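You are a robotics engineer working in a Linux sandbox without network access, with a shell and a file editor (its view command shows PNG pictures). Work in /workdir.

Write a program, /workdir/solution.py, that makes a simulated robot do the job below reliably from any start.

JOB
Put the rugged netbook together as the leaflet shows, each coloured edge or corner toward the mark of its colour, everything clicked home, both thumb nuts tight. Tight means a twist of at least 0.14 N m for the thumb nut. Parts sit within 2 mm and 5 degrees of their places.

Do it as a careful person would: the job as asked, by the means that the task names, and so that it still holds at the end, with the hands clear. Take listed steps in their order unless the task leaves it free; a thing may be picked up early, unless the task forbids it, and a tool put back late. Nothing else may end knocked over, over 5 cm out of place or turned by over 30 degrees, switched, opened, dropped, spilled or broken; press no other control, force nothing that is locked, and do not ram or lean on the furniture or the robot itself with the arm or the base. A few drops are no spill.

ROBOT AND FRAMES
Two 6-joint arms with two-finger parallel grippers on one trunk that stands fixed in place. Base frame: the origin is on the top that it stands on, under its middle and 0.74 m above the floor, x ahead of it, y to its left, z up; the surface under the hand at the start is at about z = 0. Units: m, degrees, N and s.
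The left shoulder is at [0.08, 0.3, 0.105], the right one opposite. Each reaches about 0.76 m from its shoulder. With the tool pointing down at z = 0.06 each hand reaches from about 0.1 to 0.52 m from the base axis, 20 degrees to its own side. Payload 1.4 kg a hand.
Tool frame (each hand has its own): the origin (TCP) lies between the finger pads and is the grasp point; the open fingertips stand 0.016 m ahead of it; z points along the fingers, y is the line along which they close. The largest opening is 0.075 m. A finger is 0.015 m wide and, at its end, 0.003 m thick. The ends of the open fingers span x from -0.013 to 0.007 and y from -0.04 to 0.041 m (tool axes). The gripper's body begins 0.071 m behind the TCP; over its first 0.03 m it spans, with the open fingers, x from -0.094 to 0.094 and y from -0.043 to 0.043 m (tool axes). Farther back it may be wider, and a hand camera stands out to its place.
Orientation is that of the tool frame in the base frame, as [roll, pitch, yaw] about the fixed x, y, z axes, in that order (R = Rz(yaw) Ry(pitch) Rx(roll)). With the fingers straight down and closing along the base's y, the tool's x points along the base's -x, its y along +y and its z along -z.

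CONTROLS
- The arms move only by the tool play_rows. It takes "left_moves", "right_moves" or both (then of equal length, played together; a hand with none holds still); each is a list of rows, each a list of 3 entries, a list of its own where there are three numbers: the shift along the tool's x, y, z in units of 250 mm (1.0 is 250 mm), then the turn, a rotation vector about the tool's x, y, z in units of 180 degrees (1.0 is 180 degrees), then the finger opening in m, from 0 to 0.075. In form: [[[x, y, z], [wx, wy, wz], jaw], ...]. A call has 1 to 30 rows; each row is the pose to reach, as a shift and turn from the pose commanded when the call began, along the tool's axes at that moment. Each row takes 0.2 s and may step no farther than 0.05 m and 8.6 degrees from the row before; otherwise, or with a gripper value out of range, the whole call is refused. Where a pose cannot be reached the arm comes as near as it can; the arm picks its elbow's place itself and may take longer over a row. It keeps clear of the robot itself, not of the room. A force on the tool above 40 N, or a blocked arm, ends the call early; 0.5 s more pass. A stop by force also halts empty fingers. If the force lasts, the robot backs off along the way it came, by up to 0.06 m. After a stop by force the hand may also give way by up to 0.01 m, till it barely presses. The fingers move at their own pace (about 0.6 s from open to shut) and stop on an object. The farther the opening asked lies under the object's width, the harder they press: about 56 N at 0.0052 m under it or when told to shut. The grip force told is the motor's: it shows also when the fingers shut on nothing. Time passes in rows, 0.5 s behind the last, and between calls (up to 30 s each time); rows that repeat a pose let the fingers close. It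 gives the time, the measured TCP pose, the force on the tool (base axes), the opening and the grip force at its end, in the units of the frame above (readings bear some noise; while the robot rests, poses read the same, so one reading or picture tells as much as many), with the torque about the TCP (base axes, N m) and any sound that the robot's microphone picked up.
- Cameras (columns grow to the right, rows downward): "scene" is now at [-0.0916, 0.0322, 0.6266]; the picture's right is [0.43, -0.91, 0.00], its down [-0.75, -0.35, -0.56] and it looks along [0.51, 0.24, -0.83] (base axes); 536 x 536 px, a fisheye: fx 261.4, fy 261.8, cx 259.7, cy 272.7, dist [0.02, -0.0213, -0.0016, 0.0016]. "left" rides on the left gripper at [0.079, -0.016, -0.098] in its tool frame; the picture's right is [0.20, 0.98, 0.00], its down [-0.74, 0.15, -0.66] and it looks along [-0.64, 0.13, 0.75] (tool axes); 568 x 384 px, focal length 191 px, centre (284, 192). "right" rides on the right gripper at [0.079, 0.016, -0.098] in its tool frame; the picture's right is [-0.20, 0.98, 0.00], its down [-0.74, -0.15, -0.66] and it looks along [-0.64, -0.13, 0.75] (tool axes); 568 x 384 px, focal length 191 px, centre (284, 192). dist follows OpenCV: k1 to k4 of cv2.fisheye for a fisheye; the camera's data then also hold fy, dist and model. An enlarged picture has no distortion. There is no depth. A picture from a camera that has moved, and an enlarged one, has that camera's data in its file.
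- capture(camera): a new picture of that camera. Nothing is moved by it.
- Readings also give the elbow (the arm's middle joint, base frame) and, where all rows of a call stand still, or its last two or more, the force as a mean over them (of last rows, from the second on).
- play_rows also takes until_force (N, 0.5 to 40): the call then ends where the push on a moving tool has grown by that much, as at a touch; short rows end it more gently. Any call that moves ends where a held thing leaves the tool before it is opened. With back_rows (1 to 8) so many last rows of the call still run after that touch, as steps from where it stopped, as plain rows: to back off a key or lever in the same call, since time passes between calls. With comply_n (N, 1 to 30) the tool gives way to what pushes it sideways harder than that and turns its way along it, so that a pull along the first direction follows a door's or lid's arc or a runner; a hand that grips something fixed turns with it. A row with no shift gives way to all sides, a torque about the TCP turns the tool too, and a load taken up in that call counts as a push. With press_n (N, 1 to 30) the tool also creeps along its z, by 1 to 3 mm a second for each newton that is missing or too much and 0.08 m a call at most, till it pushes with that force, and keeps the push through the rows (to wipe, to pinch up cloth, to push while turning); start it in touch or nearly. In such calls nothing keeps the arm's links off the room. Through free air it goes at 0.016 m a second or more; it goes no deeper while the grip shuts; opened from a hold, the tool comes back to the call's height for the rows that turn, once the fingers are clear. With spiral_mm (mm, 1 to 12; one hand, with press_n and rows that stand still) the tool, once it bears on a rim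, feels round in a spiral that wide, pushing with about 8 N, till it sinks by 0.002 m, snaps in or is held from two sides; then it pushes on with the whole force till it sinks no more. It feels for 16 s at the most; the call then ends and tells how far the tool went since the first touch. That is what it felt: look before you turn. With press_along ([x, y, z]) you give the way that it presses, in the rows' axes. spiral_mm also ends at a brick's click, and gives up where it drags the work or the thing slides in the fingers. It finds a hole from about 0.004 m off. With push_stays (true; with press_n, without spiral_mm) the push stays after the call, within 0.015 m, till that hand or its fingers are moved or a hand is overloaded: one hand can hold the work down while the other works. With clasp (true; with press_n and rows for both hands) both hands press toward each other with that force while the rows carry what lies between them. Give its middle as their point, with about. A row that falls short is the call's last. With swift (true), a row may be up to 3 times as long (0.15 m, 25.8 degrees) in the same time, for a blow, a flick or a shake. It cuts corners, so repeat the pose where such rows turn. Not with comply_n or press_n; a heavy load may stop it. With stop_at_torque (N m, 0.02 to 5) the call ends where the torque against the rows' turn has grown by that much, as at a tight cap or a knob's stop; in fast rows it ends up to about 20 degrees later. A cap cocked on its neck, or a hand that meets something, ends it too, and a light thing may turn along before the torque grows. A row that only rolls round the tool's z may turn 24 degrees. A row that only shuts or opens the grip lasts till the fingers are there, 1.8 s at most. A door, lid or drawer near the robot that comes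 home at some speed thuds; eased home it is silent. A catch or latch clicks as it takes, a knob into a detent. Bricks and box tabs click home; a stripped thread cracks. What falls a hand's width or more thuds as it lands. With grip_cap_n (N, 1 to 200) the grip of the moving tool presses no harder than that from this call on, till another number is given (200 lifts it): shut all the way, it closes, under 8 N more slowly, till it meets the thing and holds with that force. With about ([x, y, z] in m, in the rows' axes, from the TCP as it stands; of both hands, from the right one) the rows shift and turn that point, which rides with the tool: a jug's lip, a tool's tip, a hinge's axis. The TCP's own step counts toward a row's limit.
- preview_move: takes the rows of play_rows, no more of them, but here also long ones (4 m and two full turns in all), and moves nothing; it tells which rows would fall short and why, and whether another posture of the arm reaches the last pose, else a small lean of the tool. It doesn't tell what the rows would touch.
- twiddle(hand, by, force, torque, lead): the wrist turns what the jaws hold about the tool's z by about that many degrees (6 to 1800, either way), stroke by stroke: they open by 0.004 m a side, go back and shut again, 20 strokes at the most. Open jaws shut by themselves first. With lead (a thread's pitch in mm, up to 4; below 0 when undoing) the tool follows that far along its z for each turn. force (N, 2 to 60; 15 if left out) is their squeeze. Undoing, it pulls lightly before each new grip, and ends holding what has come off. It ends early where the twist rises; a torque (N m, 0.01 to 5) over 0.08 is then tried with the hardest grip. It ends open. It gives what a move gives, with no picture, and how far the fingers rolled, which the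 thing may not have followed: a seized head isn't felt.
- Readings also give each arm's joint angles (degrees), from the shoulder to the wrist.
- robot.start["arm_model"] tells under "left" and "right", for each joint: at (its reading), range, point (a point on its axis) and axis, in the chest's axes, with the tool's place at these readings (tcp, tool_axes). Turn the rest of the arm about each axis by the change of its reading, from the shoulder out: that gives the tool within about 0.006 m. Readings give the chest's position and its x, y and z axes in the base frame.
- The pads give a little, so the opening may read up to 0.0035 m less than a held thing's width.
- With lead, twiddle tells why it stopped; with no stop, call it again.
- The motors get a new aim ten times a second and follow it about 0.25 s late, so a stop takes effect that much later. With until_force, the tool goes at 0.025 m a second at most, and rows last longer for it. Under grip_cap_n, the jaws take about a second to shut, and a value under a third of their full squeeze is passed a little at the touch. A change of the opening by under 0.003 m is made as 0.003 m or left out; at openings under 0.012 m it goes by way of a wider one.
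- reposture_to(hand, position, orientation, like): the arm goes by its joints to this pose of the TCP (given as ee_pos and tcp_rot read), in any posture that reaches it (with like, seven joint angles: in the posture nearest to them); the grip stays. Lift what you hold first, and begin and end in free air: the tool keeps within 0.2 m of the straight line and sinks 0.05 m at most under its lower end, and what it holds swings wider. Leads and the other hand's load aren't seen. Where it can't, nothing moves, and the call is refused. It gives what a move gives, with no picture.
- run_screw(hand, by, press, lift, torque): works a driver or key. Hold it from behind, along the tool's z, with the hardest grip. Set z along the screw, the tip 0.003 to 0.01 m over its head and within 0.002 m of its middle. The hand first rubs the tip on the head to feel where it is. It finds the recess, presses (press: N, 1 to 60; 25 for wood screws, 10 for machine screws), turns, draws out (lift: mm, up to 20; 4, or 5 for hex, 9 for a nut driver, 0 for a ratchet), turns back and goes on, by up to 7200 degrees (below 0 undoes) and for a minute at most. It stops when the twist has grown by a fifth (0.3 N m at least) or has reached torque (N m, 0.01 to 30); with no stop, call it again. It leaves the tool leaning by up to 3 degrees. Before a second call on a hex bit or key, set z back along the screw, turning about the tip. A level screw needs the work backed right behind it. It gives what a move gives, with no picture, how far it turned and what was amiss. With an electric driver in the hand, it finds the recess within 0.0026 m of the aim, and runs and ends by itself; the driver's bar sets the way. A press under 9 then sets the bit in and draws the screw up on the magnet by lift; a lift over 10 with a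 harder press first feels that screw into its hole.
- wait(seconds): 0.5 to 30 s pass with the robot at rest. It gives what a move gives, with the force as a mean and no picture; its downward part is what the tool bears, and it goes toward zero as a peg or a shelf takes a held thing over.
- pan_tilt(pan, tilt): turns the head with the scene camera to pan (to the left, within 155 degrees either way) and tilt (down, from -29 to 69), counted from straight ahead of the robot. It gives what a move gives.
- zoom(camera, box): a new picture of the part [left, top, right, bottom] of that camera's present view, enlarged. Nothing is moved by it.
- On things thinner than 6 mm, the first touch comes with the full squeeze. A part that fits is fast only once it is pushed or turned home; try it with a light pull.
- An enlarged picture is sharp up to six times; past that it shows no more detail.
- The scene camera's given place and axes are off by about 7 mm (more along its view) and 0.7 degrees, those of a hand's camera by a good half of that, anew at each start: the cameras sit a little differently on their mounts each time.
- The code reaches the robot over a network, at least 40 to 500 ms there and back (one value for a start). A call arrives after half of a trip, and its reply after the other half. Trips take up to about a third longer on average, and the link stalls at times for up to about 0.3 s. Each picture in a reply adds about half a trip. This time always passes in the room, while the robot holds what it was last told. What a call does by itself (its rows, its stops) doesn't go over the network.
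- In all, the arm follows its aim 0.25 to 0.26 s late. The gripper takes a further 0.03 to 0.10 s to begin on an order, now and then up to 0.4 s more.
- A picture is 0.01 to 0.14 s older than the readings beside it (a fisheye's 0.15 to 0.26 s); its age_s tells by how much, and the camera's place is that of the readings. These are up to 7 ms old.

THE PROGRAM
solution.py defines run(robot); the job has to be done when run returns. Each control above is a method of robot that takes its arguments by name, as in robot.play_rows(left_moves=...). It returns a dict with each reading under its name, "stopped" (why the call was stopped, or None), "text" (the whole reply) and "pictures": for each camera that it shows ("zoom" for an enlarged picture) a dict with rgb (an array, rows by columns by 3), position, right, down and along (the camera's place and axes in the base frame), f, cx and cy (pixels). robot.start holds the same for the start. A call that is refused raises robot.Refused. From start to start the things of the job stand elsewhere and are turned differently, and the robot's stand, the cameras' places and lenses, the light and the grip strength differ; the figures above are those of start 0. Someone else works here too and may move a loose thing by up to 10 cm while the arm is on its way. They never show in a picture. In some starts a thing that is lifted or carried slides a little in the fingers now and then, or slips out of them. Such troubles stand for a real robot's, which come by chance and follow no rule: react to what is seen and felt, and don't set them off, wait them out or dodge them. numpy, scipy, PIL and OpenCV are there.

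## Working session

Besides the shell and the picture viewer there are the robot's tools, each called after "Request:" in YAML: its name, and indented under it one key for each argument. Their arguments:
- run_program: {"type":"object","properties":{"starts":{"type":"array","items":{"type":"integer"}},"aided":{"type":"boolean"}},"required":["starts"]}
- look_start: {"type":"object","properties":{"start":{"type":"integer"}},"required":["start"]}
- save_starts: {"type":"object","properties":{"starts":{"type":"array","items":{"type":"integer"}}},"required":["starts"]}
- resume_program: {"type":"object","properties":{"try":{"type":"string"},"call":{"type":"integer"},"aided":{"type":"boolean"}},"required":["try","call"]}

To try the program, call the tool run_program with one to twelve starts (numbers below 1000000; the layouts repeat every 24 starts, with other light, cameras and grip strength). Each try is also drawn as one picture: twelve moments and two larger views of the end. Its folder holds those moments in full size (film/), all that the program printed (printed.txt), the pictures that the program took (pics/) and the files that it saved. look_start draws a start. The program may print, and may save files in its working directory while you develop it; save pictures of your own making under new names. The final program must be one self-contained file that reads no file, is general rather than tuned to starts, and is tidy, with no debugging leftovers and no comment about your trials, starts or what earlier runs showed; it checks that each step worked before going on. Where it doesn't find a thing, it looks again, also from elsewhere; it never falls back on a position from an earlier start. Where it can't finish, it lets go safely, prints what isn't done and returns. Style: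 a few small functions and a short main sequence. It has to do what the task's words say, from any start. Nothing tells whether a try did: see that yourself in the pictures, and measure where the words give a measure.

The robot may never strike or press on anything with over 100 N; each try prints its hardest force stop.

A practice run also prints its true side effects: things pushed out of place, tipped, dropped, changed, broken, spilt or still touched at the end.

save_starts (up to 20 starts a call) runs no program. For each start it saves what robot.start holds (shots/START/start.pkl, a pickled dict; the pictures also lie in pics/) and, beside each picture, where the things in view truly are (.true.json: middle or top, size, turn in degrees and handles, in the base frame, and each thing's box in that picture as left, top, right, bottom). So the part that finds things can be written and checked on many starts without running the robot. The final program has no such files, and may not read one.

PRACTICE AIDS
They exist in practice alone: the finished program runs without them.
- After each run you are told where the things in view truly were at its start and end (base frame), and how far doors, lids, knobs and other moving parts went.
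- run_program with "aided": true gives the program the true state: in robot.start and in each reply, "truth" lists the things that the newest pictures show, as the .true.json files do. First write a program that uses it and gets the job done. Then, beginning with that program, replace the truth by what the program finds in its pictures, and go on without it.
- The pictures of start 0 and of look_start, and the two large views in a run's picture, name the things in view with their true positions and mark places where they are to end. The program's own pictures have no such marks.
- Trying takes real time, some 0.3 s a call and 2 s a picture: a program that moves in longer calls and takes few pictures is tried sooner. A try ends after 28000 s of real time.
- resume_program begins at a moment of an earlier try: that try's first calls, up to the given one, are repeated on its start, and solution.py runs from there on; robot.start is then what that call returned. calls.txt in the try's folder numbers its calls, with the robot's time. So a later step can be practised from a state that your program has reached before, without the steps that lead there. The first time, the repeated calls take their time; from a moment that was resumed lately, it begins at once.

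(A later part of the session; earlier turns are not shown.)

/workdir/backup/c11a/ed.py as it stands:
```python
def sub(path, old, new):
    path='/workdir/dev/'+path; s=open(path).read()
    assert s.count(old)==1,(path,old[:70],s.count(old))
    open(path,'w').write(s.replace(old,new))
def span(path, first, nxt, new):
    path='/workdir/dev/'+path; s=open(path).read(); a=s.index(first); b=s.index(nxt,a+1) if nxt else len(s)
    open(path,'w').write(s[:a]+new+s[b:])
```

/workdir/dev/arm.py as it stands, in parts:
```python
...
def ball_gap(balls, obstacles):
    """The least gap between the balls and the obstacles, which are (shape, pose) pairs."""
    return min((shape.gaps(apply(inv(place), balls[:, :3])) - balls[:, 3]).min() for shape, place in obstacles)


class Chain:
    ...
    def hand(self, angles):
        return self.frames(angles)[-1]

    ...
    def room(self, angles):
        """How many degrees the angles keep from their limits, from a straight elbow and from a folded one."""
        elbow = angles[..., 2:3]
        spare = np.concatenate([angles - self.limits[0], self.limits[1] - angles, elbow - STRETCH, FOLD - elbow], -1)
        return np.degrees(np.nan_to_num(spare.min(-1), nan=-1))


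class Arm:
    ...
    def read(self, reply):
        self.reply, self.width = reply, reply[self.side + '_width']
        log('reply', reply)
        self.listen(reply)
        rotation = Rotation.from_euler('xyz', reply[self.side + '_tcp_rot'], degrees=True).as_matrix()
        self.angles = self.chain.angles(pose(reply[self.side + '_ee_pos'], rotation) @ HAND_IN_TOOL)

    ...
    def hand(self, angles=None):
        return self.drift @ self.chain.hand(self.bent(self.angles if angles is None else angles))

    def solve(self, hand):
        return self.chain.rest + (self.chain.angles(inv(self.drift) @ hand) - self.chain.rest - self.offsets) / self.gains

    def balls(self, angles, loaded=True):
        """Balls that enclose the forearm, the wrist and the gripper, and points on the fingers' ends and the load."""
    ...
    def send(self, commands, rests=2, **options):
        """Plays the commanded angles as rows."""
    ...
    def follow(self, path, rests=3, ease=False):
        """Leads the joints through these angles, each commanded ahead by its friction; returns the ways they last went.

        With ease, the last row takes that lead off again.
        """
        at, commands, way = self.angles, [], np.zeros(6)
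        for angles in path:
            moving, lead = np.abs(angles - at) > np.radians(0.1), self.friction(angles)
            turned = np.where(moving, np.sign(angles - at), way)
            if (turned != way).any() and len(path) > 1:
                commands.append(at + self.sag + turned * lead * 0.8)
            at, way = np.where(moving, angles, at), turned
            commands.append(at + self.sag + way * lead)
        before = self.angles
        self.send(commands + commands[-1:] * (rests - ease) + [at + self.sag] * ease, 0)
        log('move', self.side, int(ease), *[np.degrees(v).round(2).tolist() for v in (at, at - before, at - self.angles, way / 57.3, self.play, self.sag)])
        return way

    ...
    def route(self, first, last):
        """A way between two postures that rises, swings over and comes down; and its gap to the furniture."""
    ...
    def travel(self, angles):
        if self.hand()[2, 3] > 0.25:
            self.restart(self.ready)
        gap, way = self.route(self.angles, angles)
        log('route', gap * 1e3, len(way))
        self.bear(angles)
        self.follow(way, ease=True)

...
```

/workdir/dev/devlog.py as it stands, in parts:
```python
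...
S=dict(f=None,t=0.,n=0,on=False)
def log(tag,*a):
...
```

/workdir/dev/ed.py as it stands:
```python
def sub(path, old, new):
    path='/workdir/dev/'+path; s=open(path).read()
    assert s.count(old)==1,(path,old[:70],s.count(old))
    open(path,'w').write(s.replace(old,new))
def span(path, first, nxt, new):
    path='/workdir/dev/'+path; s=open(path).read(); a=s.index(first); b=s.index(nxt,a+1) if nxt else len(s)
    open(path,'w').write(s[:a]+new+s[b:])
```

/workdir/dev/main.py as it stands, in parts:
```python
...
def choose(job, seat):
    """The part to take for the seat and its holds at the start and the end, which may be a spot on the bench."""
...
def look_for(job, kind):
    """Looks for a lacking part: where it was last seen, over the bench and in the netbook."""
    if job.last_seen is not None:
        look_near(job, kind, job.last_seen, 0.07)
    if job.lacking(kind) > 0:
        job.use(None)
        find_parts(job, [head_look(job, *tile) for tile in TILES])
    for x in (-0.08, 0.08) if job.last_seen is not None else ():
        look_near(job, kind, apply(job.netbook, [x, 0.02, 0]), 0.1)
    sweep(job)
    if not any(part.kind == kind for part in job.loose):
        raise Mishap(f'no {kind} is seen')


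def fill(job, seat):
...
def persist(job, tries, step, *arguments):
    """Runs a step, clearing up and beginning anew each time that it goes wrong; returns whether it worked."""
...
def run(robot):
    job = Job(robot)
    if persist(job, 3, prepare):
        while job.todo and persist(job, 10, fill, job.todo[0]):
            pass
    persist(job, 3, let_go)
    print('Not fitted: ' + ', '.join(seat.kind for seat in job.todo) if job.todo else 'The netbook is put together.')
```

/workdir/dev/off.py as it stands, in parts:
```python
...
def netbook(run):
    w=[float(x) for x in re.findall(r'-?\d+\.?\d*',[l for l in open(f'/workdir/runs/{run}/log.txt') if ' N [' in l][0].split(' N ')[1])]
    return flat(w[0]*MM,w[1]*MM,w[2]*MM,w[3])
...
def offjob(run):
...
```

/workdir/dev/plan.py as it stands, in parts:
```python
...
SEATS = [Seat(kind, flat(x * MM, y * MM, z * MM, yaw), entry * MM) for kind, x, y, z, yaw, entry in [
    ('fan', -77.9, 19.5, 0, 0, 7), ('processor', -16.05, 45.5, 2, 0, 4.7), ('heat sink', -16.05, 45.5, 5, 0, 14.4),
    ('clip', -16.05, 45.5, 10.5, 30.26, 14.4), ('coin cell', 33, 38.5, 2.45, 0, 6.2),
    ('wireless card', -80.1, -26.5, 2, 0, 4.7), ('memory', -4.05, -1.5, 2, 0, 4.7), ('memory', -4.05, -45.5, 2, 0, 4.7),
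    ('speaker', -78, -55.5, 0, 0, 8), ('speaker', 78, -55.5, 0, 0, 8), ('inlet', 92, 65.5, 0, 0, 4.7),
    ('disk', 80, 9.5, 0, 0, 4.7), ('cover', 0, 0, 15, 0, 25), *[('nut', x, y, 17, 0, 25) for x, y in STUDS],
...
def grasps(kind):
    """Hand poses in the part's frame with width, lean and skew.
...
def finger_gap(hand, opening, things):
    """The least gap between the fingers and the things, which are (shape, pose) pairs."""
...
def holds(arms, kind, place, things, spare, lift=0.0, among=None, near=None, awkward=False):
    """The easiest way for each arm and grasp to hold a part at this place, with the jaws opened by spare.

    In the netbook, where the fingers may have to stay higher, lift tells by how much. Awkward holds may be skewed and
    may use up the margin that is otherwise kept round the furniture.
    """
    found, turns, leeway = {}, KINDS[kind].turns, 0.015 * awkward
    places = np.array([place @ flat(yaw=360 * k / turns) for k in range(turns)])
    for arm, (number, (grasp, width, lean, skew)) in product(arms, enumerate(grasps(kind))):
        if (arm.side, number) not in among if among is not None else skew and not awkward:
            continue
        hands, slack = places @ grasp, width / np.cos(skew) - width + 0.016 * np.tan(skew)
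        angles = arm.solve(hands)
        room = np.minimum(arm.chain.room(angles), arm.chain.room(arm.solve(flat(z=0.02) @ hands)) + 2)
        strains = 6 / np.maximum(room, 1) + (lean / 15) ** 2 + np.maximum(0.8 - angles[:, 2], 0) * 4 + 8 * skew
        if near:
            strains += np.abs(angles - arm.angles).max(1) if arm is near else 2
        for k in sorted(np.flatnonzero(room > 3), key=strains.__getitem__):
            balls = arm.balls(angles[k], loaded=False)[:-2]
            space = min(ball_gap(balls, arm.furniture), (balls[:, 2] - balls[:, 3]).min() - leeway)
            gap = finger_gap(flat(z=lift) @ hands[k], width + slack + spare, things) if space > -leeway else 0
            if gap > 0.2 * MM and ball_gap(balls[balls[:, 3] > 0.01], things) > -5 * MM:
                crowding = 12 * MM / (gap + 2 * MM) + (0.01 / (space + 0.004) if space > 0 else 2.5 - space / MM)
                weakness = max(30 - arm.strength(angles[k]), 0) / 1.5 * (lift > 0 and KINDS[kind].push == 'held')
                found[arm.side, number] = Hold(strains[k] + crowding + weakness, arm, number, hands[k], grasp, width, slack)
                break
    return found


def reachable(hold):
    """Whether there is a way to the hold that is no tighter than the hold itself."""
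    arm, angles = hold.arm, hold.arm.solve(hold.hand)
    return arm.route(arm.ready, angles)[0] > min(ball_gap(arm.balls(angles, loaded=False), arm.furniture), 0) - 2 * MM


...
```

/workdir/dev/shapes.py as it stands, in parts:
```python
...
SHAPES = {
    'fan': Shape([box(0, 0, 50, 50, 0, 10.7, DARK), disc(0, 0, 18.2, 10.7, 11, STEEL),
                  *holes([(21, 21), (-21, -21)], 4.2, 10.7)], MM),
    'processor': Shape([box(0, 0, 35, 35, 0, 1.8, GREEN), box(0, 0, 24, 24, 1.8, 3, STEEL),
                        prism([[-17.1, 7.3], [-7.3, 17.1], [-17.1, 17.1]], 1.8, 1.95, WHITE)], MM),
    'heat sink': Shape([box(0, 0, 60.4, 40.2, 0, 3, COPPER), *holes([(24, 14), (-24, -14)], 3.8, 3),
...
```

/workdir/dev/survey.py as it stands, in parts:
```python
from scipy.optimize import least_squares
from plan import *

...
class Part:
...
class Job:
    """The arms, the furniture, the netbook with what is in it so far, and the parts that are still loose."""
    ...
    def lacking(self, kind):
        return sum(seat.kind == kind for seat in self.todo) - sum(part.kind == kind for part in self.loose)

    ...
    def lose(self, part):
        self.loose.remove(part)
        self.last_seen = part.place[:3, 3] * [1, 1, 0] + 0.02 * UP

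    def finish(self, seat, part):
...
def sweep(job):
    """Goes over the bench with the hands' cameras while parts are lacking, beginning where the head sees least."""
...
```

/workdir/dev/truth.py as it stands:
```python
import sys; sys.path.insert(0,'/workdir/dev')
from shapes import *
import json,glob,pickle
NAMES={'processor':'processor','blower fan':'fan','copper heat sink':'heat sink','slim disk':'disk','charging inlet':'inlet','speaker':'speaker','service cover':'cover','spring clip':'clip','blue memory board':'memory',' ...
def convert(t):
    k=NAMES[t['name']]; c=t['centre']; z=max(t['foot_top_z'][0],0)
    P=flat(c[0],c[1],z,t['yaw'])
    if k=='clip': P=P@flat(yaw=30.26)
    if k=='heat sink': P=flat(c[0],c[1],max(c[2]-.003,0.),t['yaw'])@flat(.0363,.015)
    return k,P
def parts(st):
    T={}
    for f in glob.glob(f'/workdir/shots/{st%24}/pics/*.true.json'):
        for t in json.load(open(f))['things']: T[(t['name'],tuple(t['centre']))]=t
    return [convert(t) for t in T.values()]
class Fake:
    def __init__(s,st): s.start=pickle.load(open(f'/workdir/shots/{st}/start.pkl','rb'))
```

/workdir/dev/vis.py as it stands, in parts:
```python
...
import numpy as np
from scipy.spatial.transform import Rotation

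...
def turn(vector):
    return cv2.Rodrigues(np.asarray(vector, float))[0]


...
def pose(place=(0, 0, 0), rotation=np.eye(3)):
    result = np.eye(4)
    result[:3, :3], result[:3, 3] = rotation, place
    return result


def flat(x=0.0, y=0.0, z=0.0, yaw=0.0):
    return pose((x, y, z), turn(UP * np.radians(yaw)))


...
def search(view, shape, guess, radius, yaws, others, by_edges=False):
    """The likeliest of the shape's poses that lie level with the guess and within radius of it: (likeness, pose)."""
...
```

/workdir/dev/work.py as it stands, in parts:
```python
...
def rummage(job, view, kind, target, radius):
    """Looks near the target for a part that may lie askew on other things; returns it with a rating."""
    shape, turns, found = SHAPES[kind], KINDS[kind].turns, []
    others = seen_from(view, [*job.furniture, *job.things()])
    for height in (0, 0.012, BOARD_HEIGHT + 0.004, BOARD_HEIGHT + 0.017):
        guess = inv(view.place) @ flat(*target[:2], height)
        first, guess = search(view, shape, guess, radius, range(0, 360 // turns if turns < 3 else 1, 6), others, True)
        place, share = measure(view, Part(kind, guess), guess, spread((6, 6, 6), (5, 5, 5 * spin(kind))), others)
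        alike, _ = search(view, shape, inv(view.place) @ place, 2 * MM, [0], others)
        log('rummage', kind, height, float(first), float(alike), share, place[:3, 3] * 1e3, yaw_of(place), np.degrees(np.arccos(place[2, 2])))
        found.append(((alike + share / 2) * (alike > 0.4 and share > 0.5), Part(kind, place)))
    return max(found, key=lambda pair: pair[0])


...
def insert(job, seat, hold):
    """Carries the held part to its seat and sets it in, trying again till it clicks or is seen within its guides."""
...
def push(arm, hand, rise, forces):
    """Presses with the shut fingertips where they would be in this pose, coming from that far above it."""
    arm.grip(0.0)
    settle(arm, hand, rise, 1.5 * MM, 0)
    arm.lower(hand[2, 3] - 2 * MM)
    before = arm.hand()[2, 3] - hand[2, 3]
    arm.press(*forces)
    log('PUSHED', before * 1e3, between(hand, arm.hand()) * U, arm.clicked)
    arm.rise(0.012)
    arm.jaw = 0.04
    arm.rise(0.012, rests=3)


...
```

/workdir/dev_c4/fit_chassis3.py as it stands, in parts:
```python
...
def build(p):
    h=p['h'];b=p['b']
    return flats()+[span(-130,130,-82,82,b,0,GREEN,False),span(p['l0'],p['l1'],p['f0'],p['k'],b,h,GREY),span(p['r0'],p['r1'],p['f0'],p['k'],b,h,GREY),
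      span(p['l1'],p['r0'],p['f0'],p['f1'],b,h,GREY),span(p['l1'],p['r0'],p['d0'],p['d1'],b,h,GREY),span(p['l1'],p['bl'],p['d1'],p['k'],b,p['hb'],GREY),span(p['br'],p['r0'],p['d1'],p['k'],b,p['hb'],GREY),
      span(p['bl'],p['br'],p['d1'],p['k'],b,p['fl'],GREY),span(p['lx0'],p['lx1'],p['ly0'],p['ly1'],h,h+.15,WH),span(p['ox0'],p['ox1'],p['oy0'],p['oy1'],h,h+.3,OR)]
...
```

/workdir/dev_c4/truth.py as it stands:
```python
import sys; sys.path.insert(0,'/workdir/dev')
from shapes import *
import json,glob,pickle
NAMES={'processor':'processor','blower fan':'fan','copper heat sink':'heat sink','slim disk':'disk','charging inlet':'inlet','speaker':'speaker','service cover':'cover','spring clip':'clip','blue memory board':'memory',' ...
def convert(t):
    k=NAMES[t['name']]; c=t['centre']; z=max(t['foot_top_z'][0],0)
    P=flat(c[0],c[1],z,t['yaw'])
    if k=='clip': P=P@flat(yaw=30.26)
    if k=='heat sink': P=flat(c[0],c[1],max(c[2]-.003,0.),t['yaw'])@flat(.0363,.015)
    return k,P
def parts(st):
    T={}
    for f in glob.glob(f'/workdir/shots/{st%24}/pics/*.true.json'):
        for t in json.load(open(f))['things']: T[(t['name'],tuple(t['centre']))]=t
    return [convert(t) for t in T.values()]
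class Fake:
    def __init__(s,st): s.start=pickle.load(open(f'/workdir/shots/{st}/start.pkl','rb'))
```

```bash
cd /workdir/dev && cat > /tmp/e.py <<'E'
import sys; sys.path.insert(0,'/workdir/dev')
from ed import *
sub('plan.py',"""            space = min(ball_gap(balls, arm.furniture), (balls[:, 2] - balls[:, 3]).min() - leeway)
            gap = finger_gap(flat(z=lift) @ hands[k], width + slack + spare, things) if space > -leeway else 0
""","""            clearance = (balls[:, 2] - balls[:, 3]).min()
            space = min(ball_gap(balls, arm.furniture), clearance) if clearance > 0 else -1
            gap = finger_gap(flat(z=lift) @ hands[k], width + slack + spare, things) if space > -leeway else 0
""")
sub('plan.py',"2.5 - space / MM)","2.5 - 2 * space / MM)")
E
python3 /tmp/e.py; cat > t_far.py <<'E'
from off import *
job,V=offjob('024_start4'); t=time.time()
a,b,part=choose(job,SEATS[0]); print(a.arm.side,a.strain,b.strain,grasps('fan')[a.number][1:],ball_gap(a.arm.balls(a.arm.solve(a.hand)),job.furniture),(b.hand@inv(b.grasp))[:3,3],time.time()-t)
job,V=offjob('022_start0'); t=time.time()
job.loose=[p for p in job.loose if p.kind!='foot']+[Part('foot',flat(.66,.4))]
a,b,part=choose(job,SEATS[-1]); print(a.arm.side,a.strain,b.strain,(b.hand@inv(b.grasp))[:3,3],time.time()-t)
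job,V=offjob('023_start1'); t=time.time()
job.loose+=[Part(k,P) for k,P in truth.parts(1) if k=='cover']
a,b,part=choose(job,SEATS[12]); print(a.arm.side,a.strain,b.strain,(b.hand@inv(b.grasp))[:3,3],time.time()-t)
E
python3 t_far.py
cat > t_ext.py <<'E'
import truth,numpy as np
for st in range(20):
    P=truth.parts(st)
    print(st,len(P),[(k[:4],int(p[0,3]*1e3),int(p[1,3]*1e3)) for k,p in P if min(np.hypot(p[0,3]-.06,p[1,3]-y) for y in (.3,-.3))>.53 or min(np.hypot(p[0,3]-.06,p[1,3]-y) for y in (.3,-.3))<.2 or np.hypot(p[0,3],p[1,3])<.17])
E
python3 t_ext.py
```

```text
left 16.135040819860606 12.646488859373381 (0.05, -40, np.float64(0.4188790204786391)) 0.0015225176811218266 [ 0.12 -0.12  0.  ] 26.974610328674316
0 16 [('spea', 139, 57), ('clip', 215, -272), ('wire', 185, -160), ('coin', 193, -220), ('foot', 660, 398)]
1 16 [('nut', 215, -322)]
2 16 [('proc', 108, -31), ('fan', 607, 513), ('clip', 146, -213), ('wire', 117, -101), ('coin', 124, -160), ('nut', 176, -305)]
3 16 [('disk', 93, 135), ('spea', 588, -85), ('clip', 242, -249), ('coin', 224, -195), ('nut', 198, -329)]
4 16 [('fan', 682, 312), ('spea', 125, -21), ('wire', 247, -231), ('coin', 249, -291)]
5 16 [('spea', 660, -229), ('clip', 253, -309), ('wire', 207, -203), ('coin', 223, -261)]
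6 16 [('proc', 239, -215), ('wire', 239, -285), ('nut', 612, -340)]
7 16 [('proc', 166, -14), ('clip', 190, -198), ('coin', 173, -144)]
8 16 [('clip', 209, -252), ('coin', 200, -195), ('nut', 600, -260)]
9 16 [('inle', 118, 13), ('spea', 90, 183), ('clip', 219, -216), ('coin', 203, -162), ('nut', 89, 95), ('nut', 36, -148)]
10 16 [('disk', 594, 430), ('spea', 594, -142), ('clip', 239, -239)]
11 16 []
12 16 [('disk', 594, 490), ('spea', 94, 41), ('clip', 204, -200), ('nut', 244, -294)]
13 16 [('clip', 204, -200), ('nut', 219, -281)]
14 16 [('heat', 688, -115), ('inle', 93, 79), ('clip', 229, -268), ('coin', 214, -213)]
15 16 [('spea', 616, -229), ('wire', 239, -235), ('coin', 239, -295)]
16 16 [('spea', 616, -115), ('nut', 115, -155), ('batt', 489, 613)]
17 16 [('clip', 192, -205), ('coin', 178, -150), ('nut', 76, -127)]
18 16 [('clip', 236, -237), ('nut', 226, -327)]
19 16 [('spea', 578, -111), ('clip', 204, -200), ('nut', 181, -275), ('nut', 22, -179)]Traceback (most recent call last):
  File "/workdir/dev/t_far.py", line 6, in <module>
    a,b,part=choose(job,SEATS[-1]); print(a.arm.side,a.strain,b.strain,(b.hand@inv(b.grasp))[:3,3],time.time()-t)
             ~~~~~~^^^^^^^^^^^^^^^
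  File "/workdir/dev/main.py", line 55, in choose
    raise Mishap(f"no way is found to bring the {seat.kind} to its seat")
arm.Mishap: no way is found to bring the foot to its seat
```

```bash
cd /workdir/dev && cat > t_far.py <<'E'
from off import *
job,V=offjob('022_start0'); t=time.time()
print(job.furniture[2][1][:2,3]); arm=job.arms[0]
P=flat(.66,.398)
for lean in range(-60,-20,5):
  for yaw in (0,-15,-30,-45,-60):
    h=P@flat(0,0,.0035,yaw)@pose(rotation=turn([0,np.radians(lean),0]))@flat(.005); a=arm.solve(h); room=arm.chain.room(a)
    if room>0:
        b=arm.balls(a,False)[:-2]
        print(lean,yaw,round(room),[round(1e3*ball_gap(b[i:i+1],arm.furniture)) for i in range(4,len(b))],round((b[:,2]-b[:,3]).min()*1e3),round(arm.route(arm.ready,a)[0]*1e3))
print([(p.kind,p.place[:2,3]) for p in job.loose if np.linalg.norm(p.place[:2,3]-P[:2,3])<.2])
E
python3 t_far.py; ls /workdir/start0/pics /workdir/runs/022_start0 | head -30
```

```text
[0.55 0.15]
-60 0 51 [98, 25, -25, 37, -23, 18, 1, 34, 34, 34] -40 -12
-60 -15 55 [92, 22, -5, 52, -6, 24, 37, 54, 46, 58] -40 -5
-60 -30 43 [78, 54, 13, 64, 12, 54, 69, 92, 56, 79] -40 -1
-60 -45 20 [66, 82, 29, 72, 29, 79, 97, 125, 65, 98] -40 5
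-55 0 54 [91, 19, -25, 37, -23, 12, 1, 36, 34, 34] -28 -23
-55 -15 48 [86, 19, -7, 51, -7, 21, 37, 52, 46, 58] -28 -8
-55 -30 36 [72, 48, 9, 61, 9, 48, 69, 89, 56, 79] -28 -1
-55 -45 11 [60, 73, 22, 68, 25, 71, 98, 121, 65, 98] -28 5
-50 0 46 [82, 12, -25, 37, -23, 5, 1, 37, 34, 34] -16 -25
-50 -15 40 [77, 15, -10, 49, -9, 18, 36, 51, 46, 57] -16 -11
-50 -30 28 [64, 41, 4, 58, 6, 42, 69, 87, 56, 79] -16 -5
-45 0 37 [72, 3, -25, 37, -23, -4, 1, 36, 34, 34] -4 -25
-45 -15 31 [67, 12, -12, 47, -11, 14, 36, 49, 45, 57] -4 -17
-45 -30 17 [55, 34, -1, 55, 3, 35, 68, 83, 55, 78] -4 -6
-40 0 25 [60, -7, -25, 37, -23, -8, 1, 34, 34, 34] 7 -29
-40 -15 18 [56, 8, -15, 46, -12, 11, 35, 47, 45, 56] 7 -20
-40 -30 1 [45, 27, -6, 51, -1, 28, 66, 79, 55, 77] 7 -11
-35 0 9 [46, -12, -25, 37, -23, -8, 1, 31, 34, 34] 18 -29
[('foot', array([0.57, 0.51])), ('disk', array([0.5 , 0.42]))]
/workdir/runs/022_start0:
calls.txt
film
film.png
log.txt
ov
pics
printed.txt
solution.py
texts.txt
views.pkl

/workdir/start0/pics:
000_left.json
000_left.png
000_right.json
000_right.png
000_scene.json
000_scene.png
```

```bash
cd /workdir && ls runs/024_start8 runs/024_start8/film | head -40; python3 -c "
from PIL import Image
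import glob
f=sorted(glob.glob('runs/024_start8/film/*'))
print([Image.open(x).size for x in f][:3])"
```

```text
runs/024_start8:
calls.txt
film
film.png
log.txt
meta.pkl
ov
pics
printed.txt
solution.py
texts.txt
views.pkl

runs/024_start8/film:
00_0s.png
01_52s.png
02_185s.png
03_292s.png
04_456s.png
05_868s.png
06_1069s.png
07_1485s.png
08_1834s.png
09_2269s.png
10_3098s.png
11_3278s.png
[(640, 400), (640, 400), (640, 400)]
```

```bash
cd /workdir && python3 -c "
from PIL import Image
fs=['runs/024_start8/film/00_0s.png','runs/024_start8/film/05_868s.png','runs/024_start8/film/08_1834s.png','runs/024_start8/film/11_3278s.png']
M=Image.new('RGB',(1280,800))
for i,f in enumerate(fs): M.paste(Image.open(f),((i%2)*640,(i//2)*400))
M.save('tmp/m0.png')" && echo ok
```

```text
ok
```

View /workdir/tmp/m0.png

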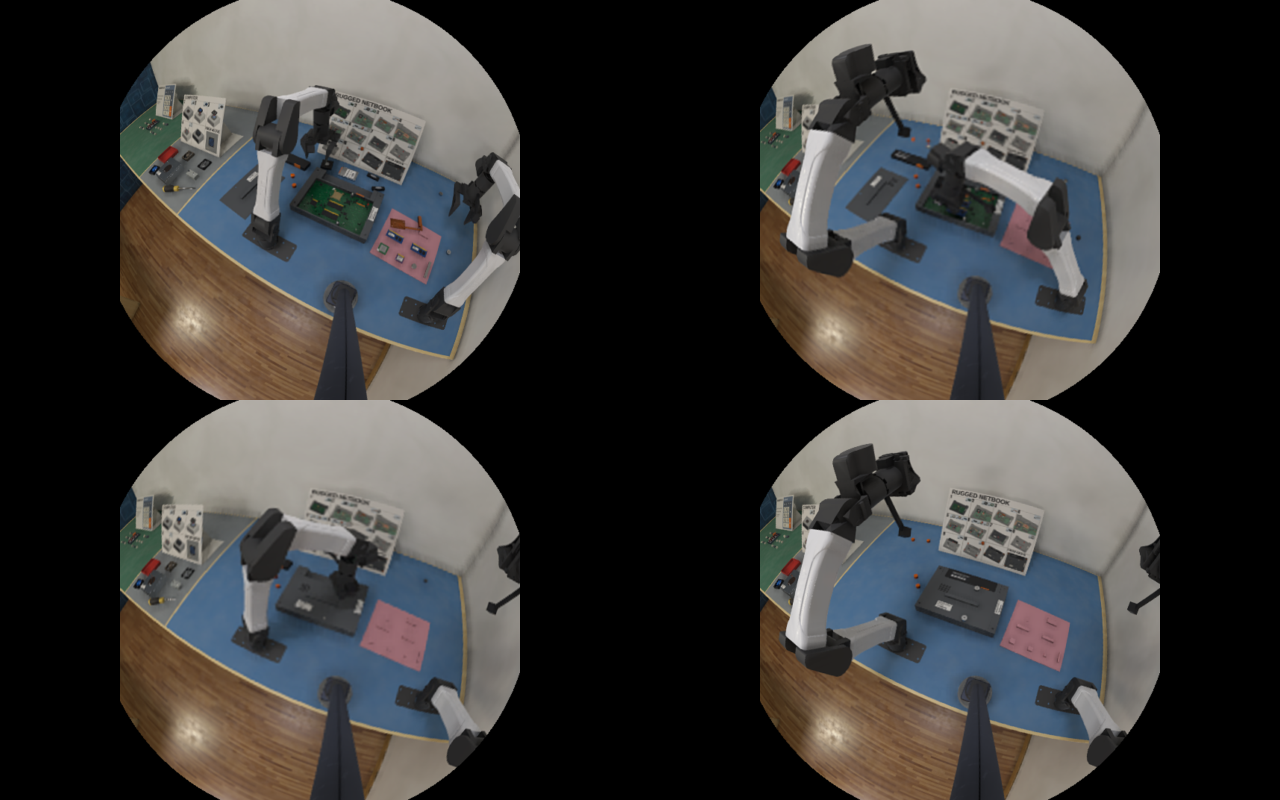

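```bash
cd /workdir/dev && cat > /tmp/e.py <<'E'
import sys; sys.path.insert(0,'/workdir/dev')
from ed import *
sub('plan.py',"0.015 * awkward","0.022 * awkward")
sub('plan.py',"min(ball_gap(arm.balls(angles, loaded=False), arm.furniture), 0) - 2 * MM","1.3 * min(ball_gap(arm.balls(angles, loaded=False), arm.furniture), 0) - 2 * MM")
sub('plan.py',"no tighter than","hardly tighter than")
E
python3 /tmp/e.py; cat > t_far.py <<'E'
from off import *
job,V=offjob('022_start0'); t=time.time()
job.loose=[p for p in job.loose if p.kind!='foot']+[Part('foot',flat(.66,.398))]
a,b,part=choose(job,SEATS[-1]); print(a.arm.side,a.strain,b.strain,grasps('foot')[a.number][1:],ball_gap(a.arm.balls(a.arm.solve(a.hand)),job.furniture),(b.hand@inv(b.grasp))[:3,3],time.time()-t)
job,V=offjob('023_start1'); t=time.time()
job.loose+=[Part(k,P) for k,P in truth.parts(1) if k=='cover']
a,b,part=choose(job,SEATS[12]); print(a.arm.side,a.strain,b.strain,(b.hand@inv(b.grasp))[:3,3],time.time()-t)
E
python3 t_far.py; for s in 0 1 3 4 6 8 13 18; do grep -h " furniture " ../runs/02[234]_start$s/log.txt | tail -1;grep -h " N \[" ../runs/02[234]_start$s/log.txt | tail -1; done
```

```text
left 41.843658640863474 11.629623364751811 (0.018000000000000002, -40, np.float64(0.0)) -0.01510172438621521 [0.41 0.01 0.04] 16.419661283493042
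left 1.4804002187162733 1.880179990188179 [0.23 0.2  0.04] 0.47530508041381836
123/150 furniture 744.00 722.00 -474.00 [548.   147.52] [ 261.64 -171.64] 6.84
123/150 N [290.06 146.02  23.5 ] -90.65 [-2.62 10.11  0.    0.    0.   -0.53]
123/142 furniture 684.00 774.00 -410.00 [492.   210.77] [300.5  -90.41] -1.64
123/142 N [232.29 201.77  23.5 ] -89.13 [-8.92 -5.92  0.    0.    0.    0.69]
132/154 furniture 736.00 730.00 -458.00 [524.   197.77] [ 292.25 -137.21] 4.40
132/154 N [278.85 154.02  23.5 ] -88.97 [ -8.71 -12.22   0.     0.     0.     1.19]
140/166 furniture 740.00 630.00 -566.00 [544.    54.25] [ 324.4  -240.59] 1.22
140/166 N [286.26  51.7   23.5 ] -89.37 [ -3.85 -13.72   0.     0.     0.     0.71]
133/154 furniture 752.00 586.00 -606.00 [548.   12.5] [ 314. -286.] 0.00
133/153 N [283.2    8.53  23.5 ] -87.56 [-16.8   -3.23   0.     0.     0.     3.49]
119/146 furniture 740.00 726.00 -466.00 [548.   153.26] [ 281.77 -159.16] -6.17
119/146 N [288.88 150.27  23.5 ] -90.00 [ 0.22  1.02  0.    0.    0.   -0.47]
138/161 furniture 708.00 774.00 -432.79 [512.   198.77] [ 274. -110.] 0.00
138/160 N [250.51 198.57  23.5 ] -90.82 [-10.49   4.76   0.     0.     0.    -1.06]
138/150 furniture 736.00 730.00 -462.00 [544.   159.26] [ 301.15 -135.86] -2.73
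138/149 N [283.31 152.85  23.5 ] -89.20 [-5.11 -3.29  0.    0.    0.    1.67]
```

```bash
cd /workdir/dev && cat > /tmp/e.py <<'E'
import sys; sys.path.insert(0,'/workdir/dev')
from ed import *
sub('arm.py',"        before = self.angles\n        self.send(commands","        before = self.angles  #D\n        self.send(commands")
sub('work.py',"    before = arm.hand()[2, 3] - hand[2, 3]\n","    before = arm.hand()[2, 3] - hand[2, 3]  #D\n")
sub('work.py',"first, guess = search(view, shape, guess, radius, range(0, 360 // turns if turns < 3 else 1, 6), others, True)","_, guess = search(view, shape, guess, radius, range(0, 360 // turns if turns < 3 else 1, 6), others, True)")
sub('work.py',"log('rummage', kind, height, float(first), ","log('rummage', kind, height, ")
sub('arm.py',"gap, way = self.route(self.angles, angles)\n        log('route', gap * 1e3, len(way))","_, way = self.route(self.angles, angles)\n        log('route', _ * 1e3, len(way))")
E
python3 /tmp/e.py; cat > build.py <<'E'
"""Joins the development modules into one file: build.py final|logged OUT."""
import re,sys,ast
mode,out=sys.argv[1:3]
HEAD='''"""Puts the rugged netbook together.

Every thing on the bench is modelled from convex blocks and located by fitting its edges to the pictures. The arms are
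calibrated against the netbook. Then each part is taken, measured between the fingers, set into its seat, made fast
and checked, in the leaflet's order; a step that goes wrong is cleared up and begun anew.
"""
'''
text=''
for name in 'vis shapes arm plan survey work main'.split():
    s=open(f'/workdir/dev/{name}.py').read()
    if name=='vis': s=s.replace('from scipy.spatial','from scipy.optimize import least_squares\nfrom scipy.spatial')
    else: s=re.sub(r'^from .* import .*\n','',s,flags=re.M)
    text+=s.strip('\n')+'\n\n\n'
if mode=='final':
    text=''.join(l for l in text.splitlines(True) if not re.match(r'\s*(log|show)\(',l) and not l.rstrip().endswith('#D'))
    assert not re.search(r'\b(show\(|(?<!np\.)log\(|U\b)',text)
else:
    text+='''import sys; sys.path.insert(0,'/workdir/dev')
import devlog,shapes
from devlog import log,show,U
devlog.S['on']=True; shapes.SHAPES=SHAPES
'''
text=HEAD+text.rstrip('\n')+'\n'
tree=ast.parse(text); open(out,'w').write(text)
print(len(text.splitlines()),'lines; longest',max(map(len,text.splitlines())))
for f in ast.walk(tree):
    if isinstance(f,ast.FunctionDef):
        st={n.id for n in ast.walk(f) if isinstance(n,ast.Name) and isinstance(n.ctx,ast.Store)}|{a.arg for a in f.args.args}
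        ld={n.id for n in ast.walk(f) if isinstance(n,ast.Name) and isinstance(n.ctx,ast.Load)}
        if mode=='final' and st-ld-{'_','self'}: print('unused in',f.name,st-ld-{'_','self'})
        if mode=='final' and len(re.findall(r'\b'+f.name+r'\b',text))<2 and f.name not in('run',): print('never called',f.name)
E
python3 build.py final /workdir/tmp/final.py && cd ../tmp && python3 -c "import final" && cd ../dev && cat > /tmp/e.py <<'E'
import sys; sys.path.insert(0,'/workdir/dev')
from ed import *
sub('survey.py',"        self.loose.remove(part)\n        self.todo, self.tried","        self.loose.remove(part)\n        log('DONE', seat.kind, len(self.todo) - 1)\n        self.todo, self.tried")
sub('main.py',"    sweep(job)\n\n\ndef run","    sweep(job)\n    log('PREPARED', [(kind, job.lacking(kind)) for kind in SHAPES if job.lacking(kind)])\n\n\ndef run")
sub('main.py',"    print('Not fitted","    log('END', len(job.todo))\n    print('Not fitted")
E
python3 /tmp/e.py; cat > whole.py <<'E'
import sys; sys.path.insert(0,'/workdir/dev')
import main, devlog
def run(robot):
    devlog.S['on']=True
    main.run(robot)
E
cat > exp10.py <<'E'
import sys; sys.path.insert(0,'/workdir/dev')
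import main,work
from main import *
import devlog,os
PLAN={14:[1,2,10,16],2:[0,1,5,17],9:[12,13,14],16:[15,8,9,18]}
def run(robot):
    devlog.S['on']=True
    st=int(os.getcwd().split('start')[-1]); job=Job(robot)
    if not persist(job,1,prepare): return
    for k in PLAN[st]:
        if not persist(job,3,fill,SEATS[k]):
            log('GAVEUP',SEATS[k].kind); persist(job,1,let_go); job.loose=[p for p in job.loose if not p.seated]
    persist(job,1,let_go); log('END')
E
cp exp10.py ../solution.py; cat sm.sh dt.sh
```

```text
1764 lines; longest 132
#!/bin/bash
# summary of a run's log: usage sm.sh run [from_t] [to_t]
awk -v a=${2:-0} -v b=${3:-99999} '{split($1,p,"/"); if (p[1]+0>=a && p[1]+0<=b) print}' /workdir/runs/$1/log.txt | grep -E " (${P:-=====|DONE|MISHAP|SEATED|RUMMAGED|FINGERS|N|END|NUT|laid}) ?" | grep -v " move " | cut -c1-${W:-150}
#!/bin/bash
# details of a run's log: dt.sh run from to [pattern to drop]
awk -v a=$2 -v b=$3 '{split($1,p,"/"); if (p[1]+0>=a && p[1]+0<=b) print}' /workdir/runs/$1/log.txt | grep -v " pic \| move \| route \|^TRUTH${4:+\\|$4}" | cut -c1-${W:-140}
```

Request:
run_program:
  starts: [14,2,9,16]
  aided: true

```text
start 14: the program ran to its end; ended at 532 s after 176 calls; force stops 0; side effects: none; picture: runs/025_start14/film.png
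truly, at the start (base frame, m): processor middle [0.213, -0.083, 0.014], turned 0.0 degrees; blower fan middle [0.491, 0.292, 0.006], turned -18.0 degrees; copper heat sink middle [0.653, -0.133, 0.003], turned 4.0 degrees; slim disk middle [0.469, 0.199, 0.005], turned 4.0 degrees; charging inlet middle [0.093, 0.079, 0.006], turned -78.0 degrees; speaker middle [0.392, -0.339, 0.006], turned -52.0 degrees; speaker middle [0.457, -0.09, 0.006], turned -107.0 degrees; service cover middle [0.188, 0.513, 0.006], turned 65.0 degrees; spring clip middle [0.229, -0.268, 0.014], turned -30.0 degrees; blue memory board middle [0.28, -0.103, 0.014], turned -90.0 degrees; blue memory board middle [0.281, -0.208, 0.014], turned -90.0 degrees; wireless card middle [0.213, -0.153, 0.014], turned -90.0 degrees; coin cell middle [0.214, -0.213, 0.014], turned -90.0 degrees; thumb nut middle [0.474, -0.216, 0.005], turned -72.0 degrees; thumb nut middle [0.308, -0.355, 0.005], turned 146.0 degrees; netbook battery middle [0.47, 0.596, 0.01], turned 16.0 degrees
truly, at the end (base frame, m): processor middle [0.334, 0.166, 0.027], turned -90.0 degrees; blower fan middle [0.491, 0.292, 0.006], turned -18.0 degrees; copper heat sink middle [0.653, -0.133, 0.003], turned 4.0 degrees; slim disk middle [0.469, 0.199, 0.005], turned 4.0 degrees; speaker middle [0.392, -0.339, 0.006], turned -52.0 degrees; speaker middle [0.457, -0.09, 0.006], turned -107.0 degrees; service cover middle [0.188, 0.513, 0.006], turned 65.0 degrees; spring clip middle [0.229, -0.268, 0.014], turned -30.0 degrees; blue memory board middle [0.28, -0.103, 0.014], turned -90.0 degrees; blue memory board middle [0.281, -0.208, 0.014], turned -90.0 degrees; wireless card middle [0.213, -0.153, 0.014], turned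 -90.0 degrees; coin cell middle [0.214, -0.213, 0.014], turned -90.0 degrees; thumb nut middle [0.308, -0.355, 0.005], turned 146.0 degrees; netbook battery middle [0.47, 0.596, 0.01], turned 16.0 degrees; rubber foot middle [0.222, 0.287, 0.045], turned -164.0 degrees; rubber foot middle [0.18, 0.326, 0.007], turned 88.0 degrees
no way is found to bring the heat sink to its seat
no way is found to bring the heat sink to its seat
no way is found to bring the heat sink to its seat
no way is found to bring the inlet to its seat
no way is found to bring the inlet to its seat
no way is found to bring the inlet to its seat

start 2: the program ran to its end; ended at 652 s after 263 calls; force stops 0; side effects: none; picture: runs/025_start2/film.png
truly, at the start (base frame, m): processor middle [0.108, -0.031, 0.014], turned 7.0 degrees; blower fan middle [0.607, 0.513, 0.006], turned 122.0 degrees; copper heat sink middle [0.353, -0.241, 0.007], turned -67.0 degrees; slim disk middle [0.433, 0.262, 0.005], turned 82.0 degrees; charging inlet middle [0.315, 0.408, 0.006], turned -127.0 degrees; speaker middle [0.363, -0.038, 0.006], turned 63.0 degrees; speaker middle [0.502, -0.077, 0.006], turned 17.0 degrees; service cover middle [0.123, 0.504, 0.006], turned 5.0 degrees; spring clip middle [0.146, -0.213, 0.014], turned -23.0 degrees; blue memory board middle [0.177, -0.043, 0.014], turned -83.0 degrees; blue memory board middle [0.19, -0.147, 0.014], turned -83.0 degrees; wireless card middle [0.117, -0.101, 0.014], turned -83.0 degrees; coin cell middle [0.124, -0.16, 0.014], turned -83.0 degrees; thumb nut middle [0.176, -0.305, 0.005], turned 59.0 degrees; thumb nut middle [0.403, 0.164, 0.005], turned -167.0 degrees; netbook battery middle [0.381,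 0.496, 0.01], turned -89.0 degrees
truly, at the end (base frame, m): processor middle [0.284, 0.216, 0.027], turned -90.0 degrees; blower fan middle [0.258, 0.278, 0.029], turned 90.0 degrees; copper heat sink middle [0.353, -0.241, 0.007], turned -67.0 degrees; slim disk middle [0.433, 0.262, 0.005], turned 82.0 degrees; charging inlet middle [0.315, 0.408, 0.006], turned -127.0 degrees; speaker middle [0.363, -0.038, 0.006], turned 63.0 degrees; speaker middle [0.502, -0.077, 0.006], turned 17.0 degrees; service cover middle [0.123, 0.504, 0.006], turned 5.0 degrees; spring clip middle [0.146, -0.213, 0.014], turned -23.0 degrees; blue memory board middle [0.177, -0.043, 0.014], turned -83.0 degrees; blue memory board middle [0.19, -0.147, 0.014], turned -83.0 degrees; wireless card middle [0.212, 0.28, 0.027], turned -90.0 degrees; coin cell middle [0.124, -0.16, 0.014], turned -83.0 degrees; thumb nut middle [0.176, -0.305, 0.005], turned 59.0 degrees; netbook battery middle [0.381, 0.496, 0.01], turned -89.0 degrees; rubber foot middle [0.495, 0.511, 0.007], turned -15.0 degrees
the processor doesn't lie in its seat

start 9: the program ran to its end; ended at 1329 s after 494 calls; force stops 0; side effects: none; picture: runs/025_start9/film.png
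truly, at the start (base frame, m): processor middle [0.2, -0.032, 0.014], turned 1.0 degrees; blower fan middle [0.435, 0.027, 0.006], turned -176.0 degrees; copper heat sink middle [0.512, -0.215, 0.003], turned 65.0 degrees; slim disk middle [0.435, 0.23, 0.005], turned 172.0 degrees; charging inlet middle [0.118, 0.013, 0.006], turned 131.0 degrees; speaker middle [0.09, 0.183, 0.006], turned 10.0 degrees; speaker middle [0.452, -0.095, 0.006], turned -60.0 degrees; service cover middle [0.185, 0.518, 0.006], turned -82.0 degrees; spring clip middle [0.219, -0.216, 0.014], turned -29.0 degrees; blue memory board middle [0.268, -0.05, 0.014], turned -89.0 degrees; blue memory board middle [0.27, -0.155, 0.014], turned -89.0 degrees; wireless card middle [0.202, -0.102, 0.014], turned -89.0 degrees; coin cell middle [0.203, -0.162, 0.014], turned -89.0 degrees; thumb nut middle [0.089, 0.095, 0.005], turned -103.0 degrees; thumb nut middle [0.036, -0.148, 0.005], turned 48.0 degrees; netbook battery middle [0.381, 0.53, 0.01], turned -94.0 degrees
truly, at the end (base frame, m): processor middle [0.2, -0.032, 0.014], turned 1.0 degrees; blower fan middle [0.435, 0.027, 0.006], turned -176.0 degrees; copper heat sink middle [0.512, -0.215, 0.003], turned 65.0 degrees; slim disk middle [0.435, 0.23, 0.005], turned 172.0 degrees; charging inlet middle [0.118, 0.013, 0.006], turned 131.0 degrees; speaker middle [0.09, 0.183, 0.006], turned 10.0 degrees; speaker middle [0.452, -0.095, 0.006], turned -60.0 degrees; service cover middle [0.239, 0.201, 0.044], turned -90.0 degrees; spring clip middle [0.219, -0.216, 0.014], turned -29.0 degrees; blue memory board middle [0.268, -0.05, 0.014], turned -89.0 degrees; blue memory board middle [0.27, -0.155, 0.014], turned -89.0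 degrees; wireless card middle [0.202, -0.102, 0.014], turned -89.0 degrees; coin cell middle [0.203, -0.162, 0.014], turned -89.0 degrees; thumb nut middle [0.17, 0.164, 0.045], turned -150.0 degrees; netbook battery middle [0.381, 0.53, 0.01], turned -94.0 degrees; rugged netbook middle [0.264, 0.2, 0.025], turned -90.0 degrees
the left arm was stopped: left hand out of reach, approached as far as the arm can

start 16: the program ran to its end; ended at 570 s after 218 calls; force stops 0; side effects: none; picture: runs/025_start16/film.png
truly, at the start (base frame, m): processor middle [0.236, -0.083, 0.014], turned 6.0 degrees; blower fan middle [0.465, 0.277, 0.006], turned -87.0 degrees; copper heat sink middle [0.433, -0.338, 0.003], turned 178.0 degrees; slim disk middle [0.478, 0.173, 0.005], turned -9.0 degrees; charging inlet middle [0.446, 0.083, 0.006], turned 15.0 degrees; speaker middle [0.483, 0.05, 0.006], turned -93.0 degrees; speaker middle [0.616, -0.115, 0.006], turned 5.0 degrees; service cover middle [0.233, 0.429, 0.006], turned 178.0 degrees; spring clip middle [0.27, -0.265, 0.014], turned -24.0 degrees; blue memory board middle [0.304, -0.096, 0.014], turned -84.0 degrees; blue memory board middle [0.315, -0.2, 0.014], turned -84.0 degrees; wireless card middle [0.243, -0.152, 0.014], turned -84.0 degrees; coin cell middle [0.249, -0.212, 0.014], turned -84.0 degrees; thumb nut middle [0.115, -0.155, 0.005], turned -40.0 degrees; thumb nut middle [0.486, -0.009, 0.005], turned -98.0 degrees; netbook battery middle [0.489, 0.613, 0.01], turned -7.0 degrees
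truly, at the end (base frame, m): processor middle [0.236, -0.083, 0.014], turned 6.0 degrees; blower fan middle [0.465, 0.277, 0.006], turned -87.0 degrees; copper heat sink middle [0.433, -0.338, 0.003], turned 178.0 degrees; slim disk middle [0.478, 0.173, 0.005], turned -9.0 degrees; charging inlet middle [0.454, -0.007, 0.006], turned -9.0 degrees; speaker middle [0.233, 0.228, 0.029], turned 90.0 degrees; speaker middle [0.233, 0.072, 0.029], turned -90.0 degrees; service cover middle [0.233, 0.429, 0.006], turned 178.0 degrees; spring clip middle [0.27, -0.265, 0.014], turned -24.0 degrees; blue memory board middle [0.304, -0.096, 0.014], turned -84.0 degrees; blue memory board middle [0.315, -0.2, 0.014], turned -84.0 degrees; wireless card middle [0.243, -0.152, 0.014], turned -84.0 degrees; thumb nut middle [0.115, -0.155, 0.005], turned -40.0 degrees; thumb nut middle [0.486, -0.009, 0.005], turned -98.0 degrees; netbook battery middle [0.398, 0.15, 0.03], turned -90.0 degrees; rubber foot middle [0.387, 0.435, 0.007], turned 176.0 degrees
```

```bash
cd /workdir; for s in 14 2 9 16; do echo "--- $s"; P="=====|DONE|MISHAP|SEATED|RUMMAGED|PREPARED|GAVEUP|END|NUT|laid|sweep|CHECK|PUSHED" dev/sm.sh 025_start$s | grep -v " pic "; done
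```

```text
--- 14
179/289 sweep 0.14 0.56 ['inlet']
194/311 sweep 0.64 0.43 ['inlet']
219/339 sweep 0.64 -0.13 ['inlet']
237/358 sweep 0.14 -0.40 ['inlet']
264/387 sweep 0.40 0.56 ['inlet']
286/408 sweep 0.22 0.36 ['inlet']
301/426 sweep 0.46 0.25 ['inlet']
314/442 sweep 0.46 0 ['inlet']
333/464 sweep 0.50 -0.30 ['inlet']
348/481 sweep 0.28 -0.18 []
348/482 PREPARED []
348/482 ===== processor left 35.00 strain 1.49 3.10 lean 0.00
409/547 SEATED 0 0.24 -0.07 2.70
413/555 CHECK processor 0.45 0.25 0.61 True
413/555 DONE processor 19
413/557 MISHAP no way is found to bring the heat sink to its seat
433/579 MISHAP no way is found to bring the heat sink to its seat
433/588 MISHAP no way is found to bring the heat sink to its seat
433/588 GAVEUP heat sink
433/588 MISHAP no way is found to bring the inlet to its seat
433/598 MISHAP no way is found to bring the inlet to its seat
433/607 MISHAP no way is found to bring the inlet to its seat
433/607 GAVEUP inlet
433/610 ===== foot left 18.00 strain 1.49 3.09 lean 0.00
510/675 SEATED 0 0.08 0.76 3.10
520/687 DONE foot 18
532/697 END
--- 2
137/224 PREPARED []
137/244 ===== fan left 50.00 strain 9.00 7.96 lean 30.00
244/340 laid [ 3.57 -3.63  3.8  -0.46 -0.93  0.24]
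248/353 ===== fan left 50.00 strain 6.80 7.68 lean 30.00
315/412 SEATED 0 0.36 0.53 7.00
326/425 CHECK fan 0.34 -0.13 0.60 True
326/425 DONE fan 19
326/426 ===== processor left 35.00 strain 3.26 4.90 lean 15.00
389/508 SEATED 0 1.07 0.72 2.70
394/518 CHECK processor 0.76 0.59 3.36 False
406/529 PUSHED 1.27 [ 0.27  0.66  1.77 -0.54 -0.37  0.08] False
410/535 CHECK processor 1.15 0.65 3.37 False
424/547 PUSHED 1.52 [ 0.71 -0.46  1.91 -0.44 -0.18 -0.05] False
427/554 CHECK processor 1.05 0.64 3.33 False
427/554 MISHAP the processor doesn't lie in its seat
446/576 ===== processor left 35.00 strain 3.57 3.19 lean 0.00
495/635 SEATED 0 0.70 0.59 2.70
499/645 CHECK processor 0.23 0.04 0.46 True
499/645 DONE processor 18
499/646 ===== wireless card left 30.00 strain 2.21 4.92 lean 10.00
554/718 SEATED 0 0.34 -0.39 0.70
566/732 CHECK wireless card 0.81 2.56 0.21 True
576/741 PUSHED 1.03 [ 0.12 -0.4   1.23  0.29  0.26  0.03] True
580/745 DONE wireless card 17
580/749 ===== foot left 18.00 strain 1.42 1.80 lean 0.00
625/802 SEATED 0 1.09 -0.24 3.10
636/817 DONE foot 16
652/830 END
--- 9
179/256 sweep 0.14 0.56 ['nut']
191/269 sweep 0.60 0.48 ['nut']
210/289 sweep 0.60 -0.08 ['nut']
225/303 sweep 0.14 -0.40 ['nut']
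250/325 sweep 0.40 0.56 ['nut']
266/341 sweep 0.22 0.36 ['nut']
277/353 sweep 0.46 0.25 ['nut']
286/363 sweep 0.46 0 ['nut']
304/379 sweep 0.50 -0.30 ['nut']
312/389 sweep 0.28 -0.18 ['nut']
332/407 sweep 0.14 0.05 []
332/408 PREPARED []
332/408 ===== cover left 13.00 strain 1.49 1.75 lean 0.00
397/475 SEATED 0 1.32 1.50 10.00
402/483 CHECK cover 1.15 0.61 0.07 True
402/483 DONE cover 19
402/485 ===== nut left 19.60 strain 1.64 1.48 lean 0.00
429/507 MISHAP the left arm was stopped: left hand out of reach, approached as far as the arm can
444/527 ===== nut left 19.60 strain 1.66 1.48 lean 0.00
504/592 SEATED 0 1.39 0.17 4.00
519/606 NUT False 1.07 4.64
696/908 NUT False 0.63 1.24
856/1129 NUT True 0.67 0.59
856/1129 DONE nut 18
856/1131 ===== nut right 19.60 strain 1.82 2.38 lean 5.00
925/1215 SEATED 0 1.71 4.53 4.00
954/1261 SEATED 1 0.72 3.83 4.00
971/1287 SEATED 2 0.89 -1.35 4.00
996/1312 NUT False 0.59 4.48
1189/1606 NUT False 1.26 1.43
1314/1780 NUT True 0.14 0.49
1314/1780 DONE nut 17
1329/1792 END
--- 16
130/252 PREPARED []
130/252 ===== battery left 47.40 strain 5.24 4.80 lean 25.00
226/337 SEATED 0 1.82 0.14 12.80
237/348 CHECK battery 1.12 4.42 1.13 True
250/358 PUSHED 5.37 [ 2.24  2.41  1.03  0.65 -0.09 -0.4 ] True
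254/361 DONE battery 19
254/362 ===== speaker left 15.80 strain 3.04 3.41 lean 5.00
311/422 SEATED 0 0.30 -0.56 8.00
315/432 CHECK speaker 0.25 -0.56 0.76 True
315/432 DONE speaker 18
315/446 ===== speaker right 15.80 strain 12.10 10.50 lean 35.00
412/536 laid [ 1.14 -1.09 -1.27  0.33 -0.73 -0.27]
415/540 ===== speaker left 15.80 strain 2.11 2.12 lean 5.00
442/566 ===== speaker left 56.00 strain 1.52 2.55 lean 0.00
483/614 SEATED 0 0.27 0.77 8.00
488/622 CHECK speaker 0.46 -0.28 1.10 True
488/622 DONE speaker 17
488/625 ===== foot left 18.00 strain 1.53 1.79 lean 0.00
546/698 SEATED 0 0.12 1.23 3.10
556/712 DONE foot 16
570/724 END
```

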